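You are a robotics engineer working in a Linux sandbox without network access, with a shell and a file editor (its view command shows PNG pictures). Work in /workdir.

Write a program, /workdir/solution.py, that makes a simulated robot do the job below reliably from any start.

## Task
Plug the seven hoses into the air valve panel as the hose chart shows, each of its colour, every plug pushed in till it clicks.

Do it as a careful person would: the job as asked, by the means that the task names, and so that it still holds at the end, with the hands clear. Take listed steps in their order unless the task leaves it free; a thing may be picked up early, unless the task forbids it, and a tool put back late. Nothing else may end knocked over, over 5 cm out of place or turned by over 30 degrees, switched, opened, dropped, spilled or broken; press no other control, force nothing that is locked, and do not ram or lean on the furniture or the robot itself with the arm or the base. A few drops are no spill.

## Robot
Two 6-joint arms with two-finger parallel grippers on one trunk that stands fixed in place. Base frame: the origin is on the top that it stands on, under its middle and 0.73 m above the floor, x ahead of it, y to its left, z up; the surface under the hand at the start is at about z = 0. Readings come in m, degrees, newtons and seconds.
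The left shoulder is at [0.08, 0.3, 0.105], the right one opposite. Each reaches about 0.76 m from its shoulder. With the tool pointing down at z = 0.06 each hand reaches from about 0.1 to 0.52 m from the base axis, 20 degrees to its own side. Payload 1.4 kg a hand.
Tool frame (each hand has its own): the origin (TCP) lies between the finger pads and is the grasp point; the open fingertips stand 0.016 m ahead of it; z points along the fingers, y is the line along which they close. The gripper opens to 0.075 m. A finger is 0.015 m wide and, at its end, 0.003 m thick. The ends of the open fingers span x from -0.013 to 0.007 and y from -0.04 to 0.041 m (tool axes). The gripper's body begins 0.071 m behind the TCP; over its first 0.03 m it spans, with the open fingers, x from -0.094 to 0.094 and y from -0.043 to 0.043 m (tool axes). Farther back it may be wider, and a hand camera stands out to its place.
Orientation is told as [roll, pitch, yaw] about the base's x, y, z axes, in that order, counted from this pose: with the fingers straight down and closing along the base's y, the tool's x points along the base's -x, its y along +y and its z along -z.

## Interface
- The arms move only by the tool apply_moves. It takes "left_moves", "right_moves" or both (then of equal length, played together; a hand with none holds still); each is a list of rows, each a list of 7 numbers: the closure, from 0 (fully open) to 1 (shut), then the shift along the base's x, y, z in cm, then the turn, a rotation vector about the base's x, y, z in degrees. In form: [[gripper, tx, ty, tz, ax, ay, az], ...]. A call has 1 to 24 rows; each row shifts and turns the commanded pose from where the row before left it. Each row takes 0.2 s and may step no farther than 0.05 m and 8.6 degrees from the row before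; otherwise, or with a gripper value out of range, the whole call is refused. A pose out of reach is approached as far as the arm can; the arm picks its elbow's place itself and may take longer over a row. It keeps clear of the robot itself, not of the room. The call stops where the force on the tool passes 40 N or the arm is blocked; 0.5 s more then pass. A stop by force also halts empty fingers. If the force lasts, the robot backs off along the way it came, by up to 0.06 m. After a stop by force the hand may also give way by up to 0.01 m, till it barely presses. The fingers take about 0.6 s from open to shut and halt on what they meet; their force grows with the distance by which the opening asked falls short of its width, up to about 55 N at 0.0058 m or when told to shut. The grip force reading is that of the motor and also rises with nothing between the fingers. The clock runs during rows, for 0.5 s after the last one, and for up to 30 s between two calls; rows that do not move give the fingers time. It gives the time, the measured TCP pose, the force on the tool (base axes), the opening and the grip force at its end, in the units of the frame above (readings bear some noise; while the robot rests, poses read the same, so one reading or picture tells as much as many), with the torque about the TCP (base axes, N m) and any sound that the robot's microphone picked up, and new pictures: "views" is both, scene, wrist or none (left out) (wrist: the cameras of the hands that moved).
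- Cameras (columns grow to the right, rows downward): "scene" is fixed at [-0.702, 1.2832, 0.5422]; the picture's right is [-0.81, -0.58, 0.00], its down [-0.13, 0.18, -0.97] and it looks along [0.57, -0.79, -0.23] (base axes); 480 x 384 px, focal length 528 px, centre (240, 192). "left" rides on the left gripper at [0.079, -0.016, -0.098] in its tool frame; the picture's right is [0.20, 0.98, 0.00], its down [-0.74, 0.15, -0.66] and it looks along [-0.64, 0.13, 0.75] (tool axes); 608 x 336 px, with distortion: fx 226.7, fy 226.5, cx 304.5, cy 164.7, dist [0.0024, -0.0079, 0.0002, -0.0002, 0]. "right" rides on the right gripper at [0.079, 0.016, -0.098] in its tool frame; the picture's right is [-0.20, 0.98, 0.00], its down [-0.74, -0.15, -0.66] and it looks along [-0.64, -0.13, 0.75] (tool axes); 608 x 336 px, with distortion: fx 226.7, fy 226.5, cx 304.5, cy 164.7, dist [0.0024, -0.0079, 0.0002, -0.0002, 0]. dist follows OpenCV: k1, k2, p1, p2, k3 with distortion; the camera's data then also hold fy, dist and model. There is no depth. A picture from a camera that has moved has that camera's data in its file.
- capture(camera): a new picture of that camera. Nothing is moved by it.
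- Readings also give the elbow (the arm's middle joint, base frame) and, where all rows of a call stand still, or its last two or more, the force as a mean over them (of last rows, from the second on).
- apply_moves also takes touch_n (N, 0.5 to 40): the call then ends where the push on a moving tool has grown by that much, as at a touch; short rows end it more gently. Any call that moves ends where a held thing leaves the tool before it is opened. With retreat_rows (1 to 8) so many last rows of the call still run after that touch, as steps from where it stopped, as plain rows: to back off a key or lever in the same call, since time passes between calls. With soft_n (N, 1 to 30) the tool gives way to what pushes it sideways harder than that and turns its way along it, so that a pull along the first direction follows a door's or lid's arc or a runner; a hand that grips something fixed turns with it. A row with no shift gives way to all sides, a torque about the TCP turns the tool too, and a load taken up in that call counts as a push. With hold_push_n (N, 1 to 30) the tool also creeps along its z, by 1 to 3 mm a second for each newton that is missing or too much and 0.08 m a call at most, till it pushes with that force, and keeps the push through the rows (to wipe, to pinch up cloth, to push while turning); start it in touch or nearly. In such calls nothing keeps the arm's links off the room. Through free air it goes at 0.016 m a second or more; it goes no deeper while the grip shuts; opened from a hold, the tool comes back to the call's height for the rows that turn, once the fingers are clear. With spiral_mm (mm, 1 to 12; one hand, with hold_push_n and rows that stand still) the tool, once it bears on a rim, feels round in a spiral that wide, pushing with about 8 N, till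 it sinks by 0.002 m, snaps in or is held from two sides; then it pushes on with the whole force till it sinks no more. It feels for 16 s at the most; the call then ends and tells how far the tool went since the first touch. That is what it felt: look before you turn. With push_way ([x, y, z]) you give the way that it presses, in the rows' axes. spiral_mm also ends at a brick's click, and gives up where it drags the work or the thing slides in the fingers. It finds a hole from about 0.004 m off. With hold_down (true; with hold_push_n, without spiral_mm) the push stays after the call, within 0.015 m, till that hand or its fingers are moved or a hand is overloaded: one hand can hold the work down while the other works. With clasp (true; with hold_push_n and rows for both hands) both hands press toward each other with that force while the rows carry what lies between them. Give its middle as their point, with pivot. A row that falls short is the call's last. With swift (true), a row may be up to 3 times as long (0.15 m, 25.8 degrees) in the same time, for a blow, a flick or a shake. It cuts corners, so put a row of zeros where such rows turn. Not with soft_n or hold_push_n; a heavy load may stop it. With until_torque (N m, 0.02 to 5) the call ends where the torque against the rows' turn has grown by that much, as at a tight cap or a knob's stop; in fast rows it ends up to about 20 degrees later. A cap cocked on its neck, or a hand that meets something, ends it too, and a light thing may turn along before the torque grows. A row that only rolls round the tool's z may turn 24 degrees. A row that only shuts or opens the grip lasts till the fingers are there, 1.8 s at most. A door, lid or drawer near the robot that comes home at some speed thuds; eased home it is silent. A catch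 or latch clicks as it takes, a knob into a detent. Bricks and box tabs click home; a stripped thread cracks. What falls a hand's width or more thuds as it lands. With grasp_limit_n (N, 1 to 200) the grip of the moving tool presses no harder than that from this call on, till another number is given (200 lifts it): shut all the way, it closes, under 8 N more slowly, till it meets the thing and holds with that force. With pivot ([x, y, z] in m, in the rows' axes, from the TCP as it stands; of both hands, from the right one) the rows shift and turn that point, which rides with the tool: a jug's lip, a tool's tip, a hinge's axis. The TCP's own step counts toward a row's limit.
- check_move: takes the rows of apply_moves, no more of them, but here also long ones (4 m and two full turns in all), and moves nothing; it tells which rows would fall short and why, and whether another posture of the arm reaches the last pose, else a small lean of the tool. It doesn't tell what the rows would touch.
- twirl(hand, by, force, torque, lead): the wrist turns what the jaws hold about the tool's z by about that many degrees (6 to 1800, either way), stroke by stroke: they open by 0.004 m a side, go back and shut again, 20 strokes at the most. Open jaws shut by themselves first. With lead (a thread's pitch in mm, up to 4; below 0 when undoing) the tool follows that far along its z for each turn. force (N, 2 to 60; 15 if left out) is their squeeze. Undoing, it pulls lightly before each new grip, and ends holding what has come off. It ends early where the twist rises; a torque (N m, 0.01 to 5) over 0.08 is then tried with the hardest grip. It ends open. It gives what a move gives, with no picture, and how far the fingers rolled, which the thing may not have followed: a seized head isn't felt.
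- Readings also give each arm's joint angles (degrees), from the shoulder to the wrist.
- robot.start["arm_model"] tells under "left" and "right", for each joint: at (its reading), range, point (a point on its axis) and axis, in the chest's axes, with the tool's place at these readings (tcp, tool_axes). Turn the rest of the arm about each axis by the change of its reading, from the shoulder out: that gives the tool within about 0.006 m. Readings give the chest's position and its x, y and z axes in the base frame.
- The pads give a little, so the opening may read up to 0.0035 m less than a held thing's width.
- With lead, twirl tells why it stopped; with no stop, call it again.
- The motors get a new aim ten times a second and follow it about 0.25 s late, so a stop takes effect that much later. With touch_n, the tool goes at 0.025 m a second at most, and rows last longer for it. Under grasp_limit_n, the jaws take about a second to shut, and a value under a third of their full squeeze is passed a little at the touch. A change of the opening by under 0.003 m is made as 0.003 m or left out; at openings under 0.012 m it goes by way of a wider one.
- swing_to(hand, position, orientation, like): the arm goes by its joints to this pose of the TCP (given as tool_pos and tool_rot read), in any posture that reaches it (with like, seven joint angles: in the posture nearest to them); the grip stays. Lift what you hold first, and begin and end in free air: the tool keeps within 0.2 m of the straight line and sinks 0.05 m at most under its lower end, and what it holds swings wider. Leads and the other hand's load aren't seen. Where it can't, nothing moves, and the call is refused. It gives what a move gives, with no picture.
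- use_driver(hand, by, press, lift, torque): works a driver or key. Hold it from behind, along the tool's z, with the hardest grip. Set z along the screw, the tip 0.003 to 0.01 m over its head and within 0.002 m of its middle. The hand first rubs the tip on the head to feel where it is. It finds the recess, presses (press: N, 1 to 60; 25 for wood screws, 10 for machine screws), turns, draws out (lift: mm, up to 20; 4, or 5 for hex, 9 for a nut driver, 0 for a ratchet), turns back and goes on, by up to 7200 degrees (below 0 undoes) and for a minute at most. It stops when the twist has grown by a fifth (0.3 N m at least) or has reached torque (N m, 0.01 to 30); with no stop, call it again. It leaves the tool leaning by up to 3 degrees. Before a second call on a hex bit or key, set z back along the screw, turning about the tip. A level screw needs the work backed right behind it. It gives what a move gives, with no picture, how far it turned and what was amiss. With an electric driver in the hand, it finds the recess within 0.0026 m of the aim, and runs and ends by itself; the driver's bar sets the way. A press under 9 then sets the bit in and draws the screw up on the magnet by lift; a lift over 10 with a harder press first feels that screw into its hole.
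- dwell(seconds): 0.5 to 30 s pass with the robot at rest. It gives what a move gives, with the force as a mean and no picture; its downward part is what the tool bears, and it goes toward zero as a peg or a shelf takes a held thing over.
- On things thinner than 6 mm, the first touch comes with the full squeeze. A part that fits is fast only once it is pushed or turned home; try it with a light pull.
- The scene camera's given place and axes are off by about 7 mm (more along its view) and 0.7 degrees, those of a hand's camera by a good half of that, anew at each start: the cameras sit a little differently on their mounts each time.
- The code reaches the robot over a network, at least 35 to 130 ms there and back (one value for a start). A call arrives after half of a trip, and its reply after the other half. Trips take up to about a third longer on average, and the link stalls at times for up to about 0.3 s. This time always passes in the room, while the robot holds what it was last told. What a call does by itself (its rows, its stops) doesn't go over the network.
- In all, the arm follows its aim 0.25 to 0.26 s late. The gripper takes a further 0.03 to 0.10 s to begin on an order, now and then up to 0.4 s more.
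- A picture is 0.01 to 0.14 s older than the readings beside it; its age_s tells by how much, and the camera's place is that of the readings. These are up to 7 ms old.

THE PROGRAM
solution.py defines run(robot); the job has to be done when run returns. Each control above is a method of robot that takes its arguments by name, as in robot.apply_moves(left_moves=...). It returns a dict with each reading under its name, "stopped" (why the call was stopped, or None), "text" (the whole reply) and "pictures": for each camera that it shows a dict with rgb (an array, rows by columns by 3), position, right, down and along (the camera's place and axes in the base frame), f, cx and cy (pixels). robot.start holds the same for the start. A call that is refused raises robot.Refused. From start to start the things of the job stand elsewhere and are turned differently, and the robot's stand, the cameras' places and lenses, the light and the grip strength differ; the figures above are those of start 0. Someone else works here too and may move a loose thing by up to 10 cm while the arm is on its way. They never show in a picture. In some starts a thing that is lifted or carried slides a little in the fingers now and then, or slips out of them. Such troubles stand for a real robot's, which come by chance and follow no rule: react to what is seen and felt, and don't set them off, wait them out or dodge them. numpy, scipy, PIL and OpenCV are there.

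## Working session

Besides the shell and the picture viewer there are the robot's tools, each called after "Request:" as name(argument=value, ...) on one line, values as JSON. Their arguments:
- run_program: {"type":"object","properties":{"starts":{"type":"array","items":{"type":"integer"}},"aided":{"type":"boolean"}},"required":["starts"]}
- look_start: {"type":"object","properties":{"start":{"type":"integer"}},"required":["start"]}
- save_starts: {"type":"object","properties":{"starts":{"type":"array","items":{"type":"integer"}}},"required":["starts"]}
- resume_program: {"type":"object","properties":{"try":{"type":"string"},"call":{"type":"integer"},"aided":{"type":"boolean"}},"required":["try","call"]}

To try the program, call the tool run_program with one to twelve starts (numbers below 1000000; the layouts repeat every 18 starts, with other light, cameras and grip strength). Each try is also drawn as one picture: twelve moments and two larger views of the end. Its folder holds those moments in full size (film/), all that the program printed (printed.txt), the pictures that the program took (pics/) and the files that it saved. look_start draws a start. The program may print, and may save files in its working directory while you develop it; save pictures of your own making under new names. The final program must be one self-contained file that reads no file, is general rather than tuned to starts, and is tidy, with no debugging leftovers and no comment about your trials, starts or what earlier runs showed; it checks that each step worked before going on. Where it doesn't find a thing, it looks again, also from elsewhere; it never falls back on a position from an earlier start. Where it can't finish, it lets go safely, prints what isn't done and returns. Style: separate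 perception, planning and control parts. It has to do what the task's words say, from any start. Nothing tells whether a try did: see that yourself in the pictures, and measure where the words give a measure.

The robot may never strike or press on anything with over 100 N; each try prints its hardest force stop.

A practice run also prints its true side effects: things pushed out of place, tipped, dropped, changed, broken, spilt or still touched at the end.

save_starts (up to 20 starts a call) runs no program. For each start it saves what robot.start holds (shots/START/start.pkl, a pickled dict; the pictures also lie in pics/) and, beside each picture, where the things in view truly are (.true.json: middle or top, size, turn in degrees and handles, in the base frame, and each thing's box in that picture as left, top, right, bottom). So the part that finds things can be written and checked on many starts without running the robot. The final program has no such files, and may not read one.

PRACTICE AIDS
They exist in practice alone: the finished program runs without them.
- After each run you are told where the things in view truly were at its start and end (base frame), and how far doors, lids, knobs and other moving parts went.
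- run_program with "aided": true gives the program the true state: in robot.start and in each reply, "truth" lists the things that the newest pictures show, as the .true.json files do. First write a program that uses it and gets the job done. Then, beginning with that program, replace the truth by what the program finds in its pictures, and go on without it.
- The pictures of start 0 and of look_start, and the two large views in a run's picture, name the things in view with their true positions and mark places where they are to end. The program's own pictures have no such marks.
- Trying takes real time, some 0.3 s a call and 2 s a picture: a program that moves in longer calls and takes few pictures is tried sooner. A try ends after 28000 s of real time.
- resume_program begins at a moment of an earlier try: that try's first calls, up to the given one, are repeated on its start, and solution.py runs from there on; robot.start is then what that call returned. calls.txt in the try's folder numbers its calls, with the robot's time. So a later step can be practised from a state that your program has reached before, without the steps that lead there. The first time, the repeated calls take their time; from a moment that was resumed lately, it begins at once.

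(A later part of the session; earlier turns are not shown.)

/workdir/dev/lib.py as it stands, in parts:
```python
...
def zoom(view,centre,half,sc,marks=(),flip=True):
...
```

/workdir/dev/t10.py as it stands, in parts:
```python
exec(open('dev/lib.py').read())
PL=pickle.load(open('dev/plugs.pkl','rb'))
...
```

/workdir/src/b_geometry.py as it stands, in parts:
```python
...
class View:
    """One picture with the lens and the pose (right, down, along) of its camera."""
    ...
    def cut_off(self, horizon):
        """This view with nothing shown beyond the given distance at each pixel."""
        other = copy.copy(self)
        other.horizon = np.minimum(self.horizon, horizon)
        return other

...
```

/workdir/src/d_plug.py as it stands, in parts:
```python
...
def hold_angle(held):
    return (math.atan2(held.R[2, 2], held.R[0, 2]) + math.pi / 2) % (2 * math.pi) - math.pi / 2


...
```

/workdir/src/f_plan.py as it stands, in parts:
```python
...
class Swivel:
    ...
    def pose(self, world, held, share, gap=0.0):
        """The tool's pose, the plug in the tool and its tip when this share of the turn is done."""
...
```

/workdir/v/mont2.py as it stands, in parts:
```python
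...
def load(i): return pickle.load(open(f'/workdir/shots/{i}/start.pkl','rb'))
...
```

```bash
cd /workdir; for s in 2 0; do grep -v "travel ->" runs/023_start$s/dev.txt | cut -c1-170; done
```

```text
[6] find_panel -> 2 views [368.7  19.7  -1.5] (14.3s)
[8] survey -> [3, 4, 4] dot True (8.0s)
[8] plug_in ==== ('blue', [1, 4], None, 0.0) sim 17 real 23 pics 3
[8]  take left blue [195. 162.   6.] ax[  0.6 -10.   -0. ] sc 0.99 | p[-10.8   0.   12.4] phi 170 along -11.0 | tool [194. 175.  17.] h -86 lean 10
[10]   find_again -> True blue [197. 161.   6.] ax[  0.6 -10.    0.1] sc 0.99 drop 0.0 err [ -0.1   1.3 -46.8] | truth d[-2.  3. -0.] tilt 90 (est 89) 
[12]   STOP stopped in row 4 (left hand): the force on the tool changed by as much as was asked; the commanded pose now li
[13]   find_again -> True blue [197. 160.   6.] ax[  0.7 -10.    0.2] sc 0.99 drop 0.5 err [ 1.7 -2.4 -0.7] | truth d[-2.  4. -0.] tilt 90 (est 89) 
[16]   STOP stopped in row 4 (left hand): the force on the tool changed by as much as was asked; the commanded pose now li
[17]   find_again -> False blue [197. 160.   6.] ax[  0.7 -10.    0.2] sc 0.99 drop 0.2 err [ 1.6 -0.3 -0.6] | truth d[-2.  4. -0.] tilt 90 (est 89) 
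[19]  take -> p[-11.2   0.   12.8] phi 170 along -11.5 w 11.8 (24.8s)
[19]  stand_up [-97. 162.] sense 1 slope 25 end 80
[21]   see_held -> p[-11.    0.4  13. ] phi 168 along -11.3 w 11.8 | truth d[-2.  1.  0.] tilt 66 (est 63) (1.6s)
[27]   see_held -> p[ 1.5  0.9 21.1] phi 84 along -10.7 w 11.8 | truth d[-2.  3.  4.] tilt 0 (est 6) (1.5s)
[28]  LEANED [272. 194. 109.] h -94 lean 29
[29]  see_held -> p[ 1.   1.3 23.3] phi 87 along -12.9 w 11.8 | truth d[-3.  6.  4.] tilt 17 (est 26) (1.6s)
[29]  insert 1 [285.  62.  75.] h -91 lean 3
[32]   see_held -> p[ 1.4  0.9 22.4] phi 85 along -12.0 w 11.7 | truth d[-4.  3.  4.] tilt 9 (est 2) (2.0s)
[36]   press from [-0.  -0.5  5.2]
[37]   press -> tip [-0.4  1.1 -6.1] F [-0.5 -1.5 10.8] w 11.7 (7.9s)
[37]   press from [-0.4  1.1 -6.1]
[38]   press -> tip [-2.3  2.5 -8.3] F [-0.9 -2.3 24.7] w 11.7 (5.7s)
[38]   press from [-2.3  2.5 -8.3]
[39]   press -> tip [ -2.9   2.9 -11.9] F [-0.4 -1.7 31. ] w 11.7 (4.7s)
[41]   TROUBLE insert the plug did not click in socket 1
[41] put_back 
[43]  STOP stopped in row 7 (left hand): the force on the tool changed by as much as was asked; the commanded pose now li
[45] plug_in ==== ('yellow', [7, 8], None, 0.0) sim 75 real 187 pics 10
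[47]  take right yellow [ 402. -250.    6.] ax[ 2.6  9.7 -0. ] sc 0.99 | p[-10.8   0.   12.4] phi 170 along -11.0 | tool [ 398. -262.   17.] h 75 lean 10
[49]   find_again -> True yellow [ 402. -246.    6.] ax[2.6 9.6 0.1] sc 0.99 drop 0.0 err [ -2.2   1.1 -49.6] | truth d[-3. -4. -0.] tilt 90 (est 89) (2.7s)
[51]   STOP stopped in row 4 (right hand): the force on the tool changed by as much as was asked; the commanded pose now l
[52]   find_again -> True yellow [ 401. -247.    6.] ax[2.6 9.7 0.2] sc 0.99 drop 0.1 err [ 0.3 -0.8 -1.9] | truth d[-2. -3. -0.] tilt 90 (est 89) (1.9s)
[54]  take -> p[-10.8  -0.   14.2] phi 171 along -11.2 w 11.8 (47.5s)
[54]  stand_up [  20. -162.] sense 1 slope 25 end 80
[56]   see_held -> p[-6.9  0.  12.8] phi 177 along -7.0 w 11.8 | truth d[-1.  1. -3.] tilt 65 (est 71) (2.3s)
[62]   see_held -> p[ 1.9 -0.2 18. ] phi 76 along -7.7 w 11.7 | truth d[-1.  1. -1.] tilt 4 (est 5) (2.4s)
[63]  LEANED [ 387. -159.   95.] h 90 lean 26
[64]  see_held -> p[ 1.8 -0.3 18.2] phi 78 along -7.9 w 11.7 | truth d[-1. -0. -1.] tilt 21 (est 14) (2.9s)
[64]  insert 7 [ 374. -115.   70.] h 19 lean 12
[67]   see_held -> p[ 1.2 -0.3 20. ] phi 84 along -9.6 w 11.7 | truth d[-2. -2.  0.] tilt 7 (est 6) (2.3s)
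[71]   press from [3.1 1.7 0.9]
[72]   press -> tip [-0.4  0.3 -6.4] F [0.2 0.7 8.1] w 11.7 (13.3s)
[72]   press from [-0.4  0.3 -6.4]
[73]    > heard: snap
[73]   press -> tip [ -1.5   1.  -16.9] F [ 0.4  0.9 23. ] w 11.7 (9.3s)
[76]  insert -> True (97.4s)
[76] plug_in ==== ('blue', [3, 6], None, 0.0) sim 131 real 442 pics 16
[76]  take right blue [ 312. -256.    6.] ax[ 0.2 10.  -0.1] sc 0.98 | p[-10.8   0.   12.4] phi 170 along -11.0 | tool [ 312. -269.   17.] h 89 lean 10
[78]   find_again -> True blue [ 310. -254.    6.] ax[ 0.2 10.   0.1] sc 0.98 drop 0.0 err [ -4.3   0.6 -47.4] | truth d[-1. -2. -0.] tilt 90 (est 90) (1.8s)
[80]   STOP stopped in row 5 (right hand): the force on the tool changed by as much as was asked; the commanded pose now l
[81]   find_again -> True blue [ 309. -254.    6.] ax[ 0.  10.   0.1] sc 0.98 drop 1.4 err [ 1.4  0.5 -1.6] | truth d[-0. -2. -0.] tilt 90 (est 89) (1.6s)
[83]  take -> p[-11.1  -0.   12.6] phi 171 along -11.3 w 11.8 (46.8s)
[83]  stand_up [ -74. -162.] sense 1 slope 25 end 80
[85]   see_held -> p[-9.4 -0.1 11.8] phi 174 along -9.5 w 11.8 | truth d[ 1. -2. -3.] tilt 65 (est 68) (2.0s)
[91]   see_held -> p[-0.  -0.5 19.9] phi 91 along -9.4 w 11.7 | truth d[-2. -2.  2.] tilt 9 (est 9) (1.9s)
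[92]  LEANED [ 290. -159.   92.] h 89 lean 25
[93]  see_held -> p[-0.7 -0.4 21.7] phi 94 along -11.2 w 11.7 | truth d[-2. -4.  2.] tilt 26 (est 30) (2.1s)
[93]  insert 3 [283. -21.  74.] h 133 lean 4
[96]   see_held -> p[ 0.5 -0.1 19.5] phi 87 along -9.0 w 11.7 | truth d[-0.  0.  1.] tilt 4 (est 8) (2.9s)
[100]   press from [-0.1  0.8  4.6]
[101]   press -> tip [-0.4  0.5 -2.5] F [ 0.2  2.  13. ] w 11.7 (10.9s)
[103]    see_held -> p[ 0.8 -0.2 17. ] phi 83 along -6.6 w 11.7 | truth d[-1. -0. -2.] tilt 4 (est 4) (2.5s)
[103]   learn_from_rim -> tip [-1.9 -3.2  0. ] p[ 0.4 -0.3 17.8] phi 83 along -7.3 (7.1s)
[108]   press from [-1.3 -1.1  3.7]
[109]   press -> tip [ 1.4  1.4 -1.1] F [-0.5 -0.5 12.9] w 11.7 (10.7s)
[111]    see_held -> p[ 0.4 -0.2 18.7] phi 85 along -8.2 w 11.7 | truth d[-1. -1. -0.] tilt 8 (est 3) (1.8s)
[111]   learn_from_rim -> tip [0.7 0.7 0. ] p[ 0.8 -0.1 17.9] phi 85 along -7.4 (7.1s)
[116]   press from [-1.  -2.5  0.8]
[117]   press -> tip [-0.9  0.3 -6.3] F [2.1 0.2 8.6] w 11.7 (10.2s)
[117]   press from [-0.9  0.3 -6.3]
[118]   press -> tip [-2.7 -1.1 -9. ] F [-0.3  0.  23.1] w 11.7 (6.2s)
[118]   press from [-2.7 -1.1 -9. ]
[119]   press -> tip [ -3.9  -2.1 -13.2] F [ 0.4  0.1 29.4] w 11.7 (5.5s)
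[121]   TROUBLE insert the plug did not click in socket 3
[121] put_back 
[123]  STOP stopped in row 7 (right hand): the force on the tool changed by as much as was asked; the commanded pose now l
[125] stopped by harness
[125] END sim 206 real 794 pics 24
[6] find_panel -> 2 views [360.6 -80.1 -18.7] (16.0s)
[6] survey -> [4, 5, 1] dot True 
[6] plug_in ==== ('blue', [1, 4], None, 0.0) sim 12 real 17 pics 2
[6]  take right blue [ 346. -328.    6.] ax[1.9 9.8 0.1] sc 0.93 | p[-10.8   0.   12.4] phi 170 along -11.0 | tool [ 343. -340.   17.] h 79 lean 11
[9]   find_again -> True blue [ 361. -322.    6.] ax[1.4 9.9 0.2] sc 0.93 drop 0.0 err [ 13.1   4.2 -44.7] | truth d[ 1. -2. -0.] tilt 90 (est 89) 
[11]   STOP stopped in row 5 (right hand): the force on the tool changed by as much as was asked; the commanded pose now l
[12]   find_again -> False blue [ 361. -322.    6.] ax[1.4 9.9 0.2] sc 0.93 drop 1.4 err [ 0.4  0.7 -2.3] | truth d[ 1. -2. -0.] tilt 90 (est 89) 
[14]  take -> p[-11.6  -0.   13.6] phi 170 along -12.0 w 11.8 (23.9s)
[14]  stand_up [ -74. -162.] sense 1 slope 25 end 80
[16]   see_held -> p[-11.4   0.   14.8] phi 164 along -12.1 w 11.8 | truth d[3. 0. 0.] tilt 65 (est 59) (1.9s)
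[22]   see_held -> p[ 1.1 -0.7 24.9] phi 87 along -14.4 w 11.8 | truth d[-1. -5.  6.] tilt 5 (est 7) (1.7s)
[23]  LEANED [ 290. -254.  108.] h 90 lean 28
[24]   TROUBLE see_held the plug does not sit well in the fingers
[24]  insert 1 [284. -38.  77.] h 136 lean 4
[27]    TROUBLE see_held the plug does not sit well in the fingers
[27] put_back 
[29]  STOP stopped in row 6 (right hand): the force on the tool changed by as much as was asked; the commanded pose now l
[31] plug_in ==== ('yellow', [7, 8], None, 0.0) sim 58 real 141 pics 8
[31]  take right yellow [ 411. -355.    6.] ax[ 2.4  9.7 -0. ] sc 0.91 | p[11.   0.  10.5] phi 0 along -11.0 | tool [ 408. -366.   17.] h -104 lean 2
[34]   find_again -> True yellow [ 429. -346.    6.] ax[ 1.9  9.8 -0.1] sc 0.91 drop 0.0 err [ 15.1   9.4 -49.1] | truth d[-0. -1. -0.] tilt 90 (est 89) (1.5s)
[36]   STOP stopped in row 5 (right hand): the force on the tool changed by as much as was asked; the commanded pose now l
[37]   find_again -> True yellow [ 428. -343.    6.] ax[ 1.8  9.8 -0.1] sc 0.91 drop -0.7 err [0.4 3.6 1.6] | truth d[ 1. -4. -0.] tilt 90 (est 89) (1.6s)
[40]   STOP stopped in row 5 (right hand): the force on the tool changed by as much as was asked; the commanded pose now l
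[41]   find_again -> True yellow [ 428. -343.    6.] ax[ 1.8  9.8 -0.2] sc 0.91 drop -1.0 err [1.3 2.  1.8] | truth d[ 0. -4. -0.] tilt 90 (est 89) 
[43]  take -> p[12.9  0.   9.8] phi 0 along -12.9 w 11.8 (33.3s)
[43]  stand_up [  20. -162.] sense -1 slope 25 end 80
[45]   see_held -> p[14.6 -0.4  7.7] phi -9 along -14.8 w 11.8 | truth d[-0. -6. -0.] tilt 67 (est 75) (2.5s)
[51]   see_held -> p[ 1.4 -0.5 22.9] phi 85 along -12.5 w 11.8 | truth d[-1.  2.  3.] tilt 2 (est 5) (2.4s)
[52]  LEANED [ 391. -253.  113.] h -88 lean 27
[53]  see_held -> p[ 2.  -0.4 21.4] phi 82 along -11.1 w 11.8 | truth d[0. 0. 3.] tilt 18 (est 19) (2.1s)
[53]  insert 7 [ 376. -214.   73.] h -88 lean 8
[56]   see_held -> p[ 2.  -0.5 21.7] phi 84 along -11.4 w 11.8 | truth d[-0.  1.  2.] tilt 1 (est 2) (1.8s)
[56]   press from [-0.1 -1.2  3.9]
[57]   press -> tip [-1.8  0.  -4.8] F [1.1 0.7 9.2] w 11.8 (12.1s)
[57]   press from [-1.8  0.  -4.8]
[58]   press -> tip [-5.  -0.2 -8.4] F [ 0.2 -0.9 23.7] w 11.8 (8.9s)
[58]   press from [-5.  -0.2 -8.4]
[59]   press -> tip [ -5.7  -1.2 -11.8] F [ 0.4  0.3 30.4] w 11.8 (5.2s)
[61]   TROUBLE insert the plug did not click in socket 7
[61] put_back 
[63]  STOP stopped in row 8 (right hand): the force on the tool changed by as much as was asked; the commanded pose now l
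[65] plug_in ==== ('blue', [3, 6], None, 0.0) sim 114 real 323 pics 15
[67]  survey -> [4, 5, 4] dot True (6.0s)
[67]  take right blue [ 192. -243.    6.] ax[ 3.   9.6 -0.1] sc 0.98 | p[-10.8   0.   12.4] phi 170 along -11.0 | tool [ 188. -255.   17.] h 73 lean 10
[67]    TROUBLE travel no free way for the right hand
[67] put_back 
[69] stopped by harness
[69] END sim 121 real 337 pics 16
```

```bash
cd /workdir; for s in 10 16; do grep -v "travel ->\|find_again\|STOP" runs/023_start$s/dev.txt | cut -c1-150; done; cat >> dev/lib.py <<'E'
def loadall(f):
    out=[]
    with open(f,'rb') as h:
        while True:
            try: out.append(pickle.load(h))
            except EOFError: return out
def revive(v):
    w=View(dict(rgb=v.rgb,right=v.pose.R[:,0],down=v.pose.R[:,1],along=v.pose.R[:,2],position=v.pose.p,f=v.focal[0],fy=v.focal[1],cx=v.centre[0],cy=v.centre[1],dist=v.dist))
    return w.cut_off(np.where(v.horizon,np.inf,0)) if v.horizon.dtype==bool else w.cut_off(v.horizon)
E
cat > dev/t11.py <<'E'
exec(open('dev/lib.py').read())
ims=[]
for f in sorted(glob.glob('runs/023_*/held.pkl')):
    for n,side,v,colour,exp,tool,truth,w in loadall(f):
        if abs(hold_angle(exp)-1.45)>0.5: continue
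        v=revive(v); im=zoom(v,np.array([0,0,0.024]),(17,32),6)
        cv2.putText(im,'%s %d'%(f.split('/')[1][9:],n),(3,14),0,0.5,(0,255,0),1); ims.append(im)
print(len(ims)); ims=ims[:32]
while len(ims)%8: ims.append(ims[0]*0)
cv2.imwrite('v/a.png',np.vstack([np.hstack(ims[k:k+8]) for k in range(0,len(ims),8)]))
E
python3 dev/t11.py
```

```text
[6] find_panel -> 2 views [ 367.3 -277.3   -6.9] (14.8s)
[8] survey -> [2, 4, 4] dot True (8.1s)
[8] plug_in ==== ('blue', [1, 4], None, 0.0) sim 16 real 24 pics 3
[8]  take right blue [ 182. -109.    6.] ax[ 5.  -8.6 -0. ] sc 0.98 | p[11.   0.  10.5] phi 0 along -11.0 | tool [ 176. -100.   17.] h 120 lean 4
[20]  take -> p[12.8  0.  10.6] phi -0 along -12.8 w 11.8 (32.3s)
[20]  stand_up [-97. 162.] sense -1 slope 25 end 80
[22]   see_held -> p[12.9  0.3  5.4] phi -22 along -13.9 w 11.8 | truth d[ 0. -0. -8.] tilt 65 (est 87) (1.8s)
[22]  TROUBLE plug_in the plug could not be brought upright
[22] put_back 
[26] plug_in ==== ('yellow', [7, 8], None, 0.0) sim 49 real 87 pics 7
[26]  take right yellow [ 387. -509.    6.] ax[-0.7 10.  -0.1] sc 0.95 | p[11.   0.  10.5] phi 0 along -11.0 | tool [ 388. -519.   17.] h -86 lean 3
[34]  take -> p[10.8  0.  13.1] phi 1 along -10.8 w 11.8 (28.0s)
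[34]  stand_up [  20. -162.] sense -1 slope 25 end 80
[36]   see_held -> p[10.4 -0.3  8.5] phi -8 along -10.6 w 11.8 | truth d[ 2. -2. -2.] tilt 68 (est 74) (1.8s)
[42]   see_held -> p[ 1.2 -1.  24.3] phi 86 along -13.8 w 11.8 | truth d[2. 2. 4.] tilt 4 (est 6) 
[43]  LEANED [ 383. -454.  111.] h -83 lean 27
[44]  see_held -> p[ 1.3 -0.9 24.2] phi 85 along -13.7 w 11.8 | truth d[2. 3. 3.] tilt 13 (est 22) 
[44]  insert 7 [ 373. -414.   76.] h -10 lean 5
[47]   see_held -> p[ 1.8 -0.6 22.3] phi 83 along -11.9 w 11.8 | truth d[-0. -0.  3.] tilt 7 (est 1) (1.9s)
[51]   press from [-0.3 -0.9  2.3]
[52]   press -> tip [-1.5  1.1 -3.9] F [ 1.4 -1.4 11.5] w 11.8 (11.5s)
[54]    see_held -> p[ 2.3 -0.6 21.8] phi 80 along -11.5 w 11.8 | truth d[ 1. -1.  1.] tilt 7 (est 4) (2.5s)
[54]   learn_from_rim -> tip [-9.   3.9  0. ] p[ 3.5 -0.3 19.5] phi 80 along -9.4 (7.1s)
[59]   press from [1.4 0.6 3.7]
[60]   press -> tip [-0.5 -1.7 -6.7] F [-0.9 -0.3  7.7] w 11.8 (12.6s)
[60]   press from [-0.5 -1.7 -6.7]
[61]   press -> tip [ -2.4  -1.7 -13.7] F [ 0.5  0.8 21.5] w 11.8 (7.8s)
[61]   press from [ -2.4  -1.7 -13.7]
[62]    > heard: snap
[62]   press -> tip [ -4.8  -1.2 -20.6] F [ 0.9  1.1 27.3] w 11.8 (6.4s)
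[64]   > right hand out of reach, approached as far as the arm can: row 1 (row 1: the arm can't take that pose from this posture; short by 0.0 m and 3
[65]  insert -> True (129.9s)
[65] plug_in ==== ('blue', [3, 6], None, 0.0) sim 111 real 295 pics 14
[65]  take right blue [ 215. -497.    6.] ax[-5.1  8.6 -0. ] sc 0.98 | p[11.   0.  10.5] phi 0 along -11.0 | tool [ 221. -506.   17.] h -60 lean 3
[76]  take -> p[12.9 -0.  10.3] phi -1 along -12.9 w 11.8 (33.8s)
[76]  stand_up [ -97. -162.] sense -1 slope 25 end 80
[78]   see_held -> p[13.3 -0.4 10.2] phi -3 along -13.3 w 11.8 | truth d[ 3. -3. -2.] tilt 65 (est 67) (2.4s)
[84]   see_held -> p[ 0.1 -0.8 24. ] phi 91 along -13.5 w 11.5 | truth d[3. 1. 2.] tilt 10 (est 10) (1.5s)
[85]  LEANED [ 263. -448.  110.] h -91 lean 27
[86]   TROUBLE see_held the plug does not sit well in the fingers
[86]  insert 3 [ 283. -320.   76.] h -88 lean 1
[89]   see_held -> p[-0.  -0.8 24.3] phi 92 along -13.8 w 11.5 | truth d[ 1. -0.  3.] tilt 1 (est 2) (1.7s)
[90]   press from [ 0.2 -0.   2.6]
[91]   press -> tip [-2.6 -0.4 -5.3] F [ 0.1 -0.6 12.7] w 11.5 (9.9s)
[91]   press from [-2.6 -0.4 -5.3]
[92]   press -> tip [-6.2 -0.6 -9.8] F [-0.1 -1.  26.6] w 11.5 (7.5s)
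[92]   press from [-6.2 -0.6 -9.8]
[93]   press -> tip [ -6.5  -0.7 -10.4] F [ 1.1 -1.1 34. ] w 11.5 (5.2s)
[95]   TROUBLE insert the plug did not click in socket 3
[95] put_back 
[99] stopped by harness
[99] END sim 165 real 483 pics 21
[6] find_panel -> 2 views [306.9 268.   35. ] (17.2s)
[8] survey -> [4, 4, 5] dot True (6.6s)
[8] plug_in ==== ('blue', [1, 4], None, 0.0) sim 17 real 25 pics 3
[8]  take left blue [108. 483.   6.] ax[ 5.1 -8.6 -0. ] sc 0.98 | p[11.   0.  10.5] phi 0 along -11.0 | tool [102. 493.  17.] h 121 lean 1
[15]  take -> p[11.4 -0.   9.5] phi 0 along -11.4 w 11.7 (17.3s)
[15]  stand_up [-97. 162.] sense -1 slope 25 end 80
[17]   see_held -> p[10.2 -0.2  9. ] phi -21 along -10.0 w 11.7 | truth d[ 5.  4. -2.] tilt 64 (est 85) (2.0s)
[17]  TROUBLE plug_in the plug could not be brought upright
[17] put_back 
[21] plug_in ==== ('yellow', [7, 8], None, 0.0) sim 40 real 74 pics 6
[21]  take left yellow [342.   0.   6.] ax[-1.2  9.9 -0. ] sc 0.98 | p[11.   0.  10.5] phi 0 along -11.0 | tool [343. -11.  17.] h -83 lean 1
[33]  take -> p[11.2 -0.   9.6] phi -0 along -11.2 w 11.7 (37.1s)
[33]  stand_up [  20. -162.] sense -1 slope 25 end 80
[35]   see_held -> p[12.2  0.2  8.3] phi -8 along -12.4 w 11.7 | truth d[-2. -1.  0.] tilt 65 (est 72) (2.2s)
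[41]   see_held -> p[ 2.1  0.3 20.6] phi 80 along -10.3 w 11.8 | truth d[-2.  2.  2.] tilt 4 (est 1) (2.2s)
[42]  LEANED [337.  95. 107.] h -89 lean 27
[43]  see_held -> p[ 2.1  0.4 20.7] phi 80 along -10.4 w 11.8 | truth d[-4.  2.  2.] tilt 13 (est 17) (2.4s)
[43]  insert 7 [327. 135.  73.] h -137 lean 10
[46]   see_held -> p[ 1.6  0.6 22.9] phi 85 along -12.5 w 11.8 | truth d[-1.  2.  4.] tilt 4 (est 4) (2.9s)
[50]   press from [-3.8  1.3  3.9]
[51]   press -> tip [ 1.9 -1.8 -5.5] F [ 0.  -2.2 13.6] w 11.8 (11.9s)
[51]   press from [ 1.9 -1.8 -5.5]
[52]   press -> tip [ -2.   -1.1 -11.5] F [-1.5  1.  26.2] w 11.8 (10.1s)
[52]   press from [ -2.   -1.1 -11.5]
[53]   press -> tip [ -2.5  -1.3 -12.3] F [-0.2 -0.7 31.4] w 11.8 (6.0s)
[55]   TROUBLE insert the plug did not click in socket 7
[55] put_back 
[59] plug_in ==== ('blue', [3, 6], None, 0.0) sim 106 real 287 pics 13
[59]  take left blue [262.  47.   6.] ax[4.3 9.  0.1] sc 0.97 | p[11.   0.  10.5] phi 0 along -11.0 | tool [258.  37.  17.] h -116 lean 5
[66]  take -> p[13.7 -0.  10.9] phi -0 along -13.7 w 11.7 (25.2s)
[66]  stand_up [ -74. -162.] sense -1 slope 25 end 80
[68]   see_held -> p[12.   0.2 12.1] phi 4 along -12.1 w 11.7 | truth d[-2.  3.  1.] tilt 62 (est 60) (2.2s)
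[74]   see_held -> p[ 3.2  0.8 25. ] phi 79 along -14.8 w 11.6 | truth d[-3.  7.  5.] tilt 9 (est 2) (2.1s)
[75]  LEANED [243.  87. 106.] h -92 lean 27
[76]  see_held -> p[ 3.4  0.9 24.6] phi 78 along -14.5 w 11.6 | truth d[-4.  7.  4.] tilt 9 (est 15) (2.2s)
[76]  insert 3 [232. 223.  77.] h 58 lean 12
[80]   see_held -> p[ 3.5  0.9 24.4] phi 78 along -14.3 w 11.7 | truth d[-2. -1.  5.] tilt 7 (est 1) (2.0s)
[81]   press from [-0.5  0.1  3.4]
[82]   press -> tip [-1.6  0.5 -6.3] F [-0.7 -0.5 13.3] w 11.7 (10.4s)
[82]   press from [-1.6  0.5 -6.3]
[83]   press -> tip [ -5.5   1.2 -10.3] F [-0.5  0.4 26.7] w 11.7 (8.5s)
[83]   press from [ -5.5   1.2 -10.3]
[84]   press -> tip [ -6.    1.  -10.8] F [-1.4  0.4 34.3] w 11.7 (5.6s)
[86]   TROUBLE insert the plug did not click in socket 3
[86] put_back 
[91] stopped by harness
[91] END sim 169 real 525 pics 19
30
```

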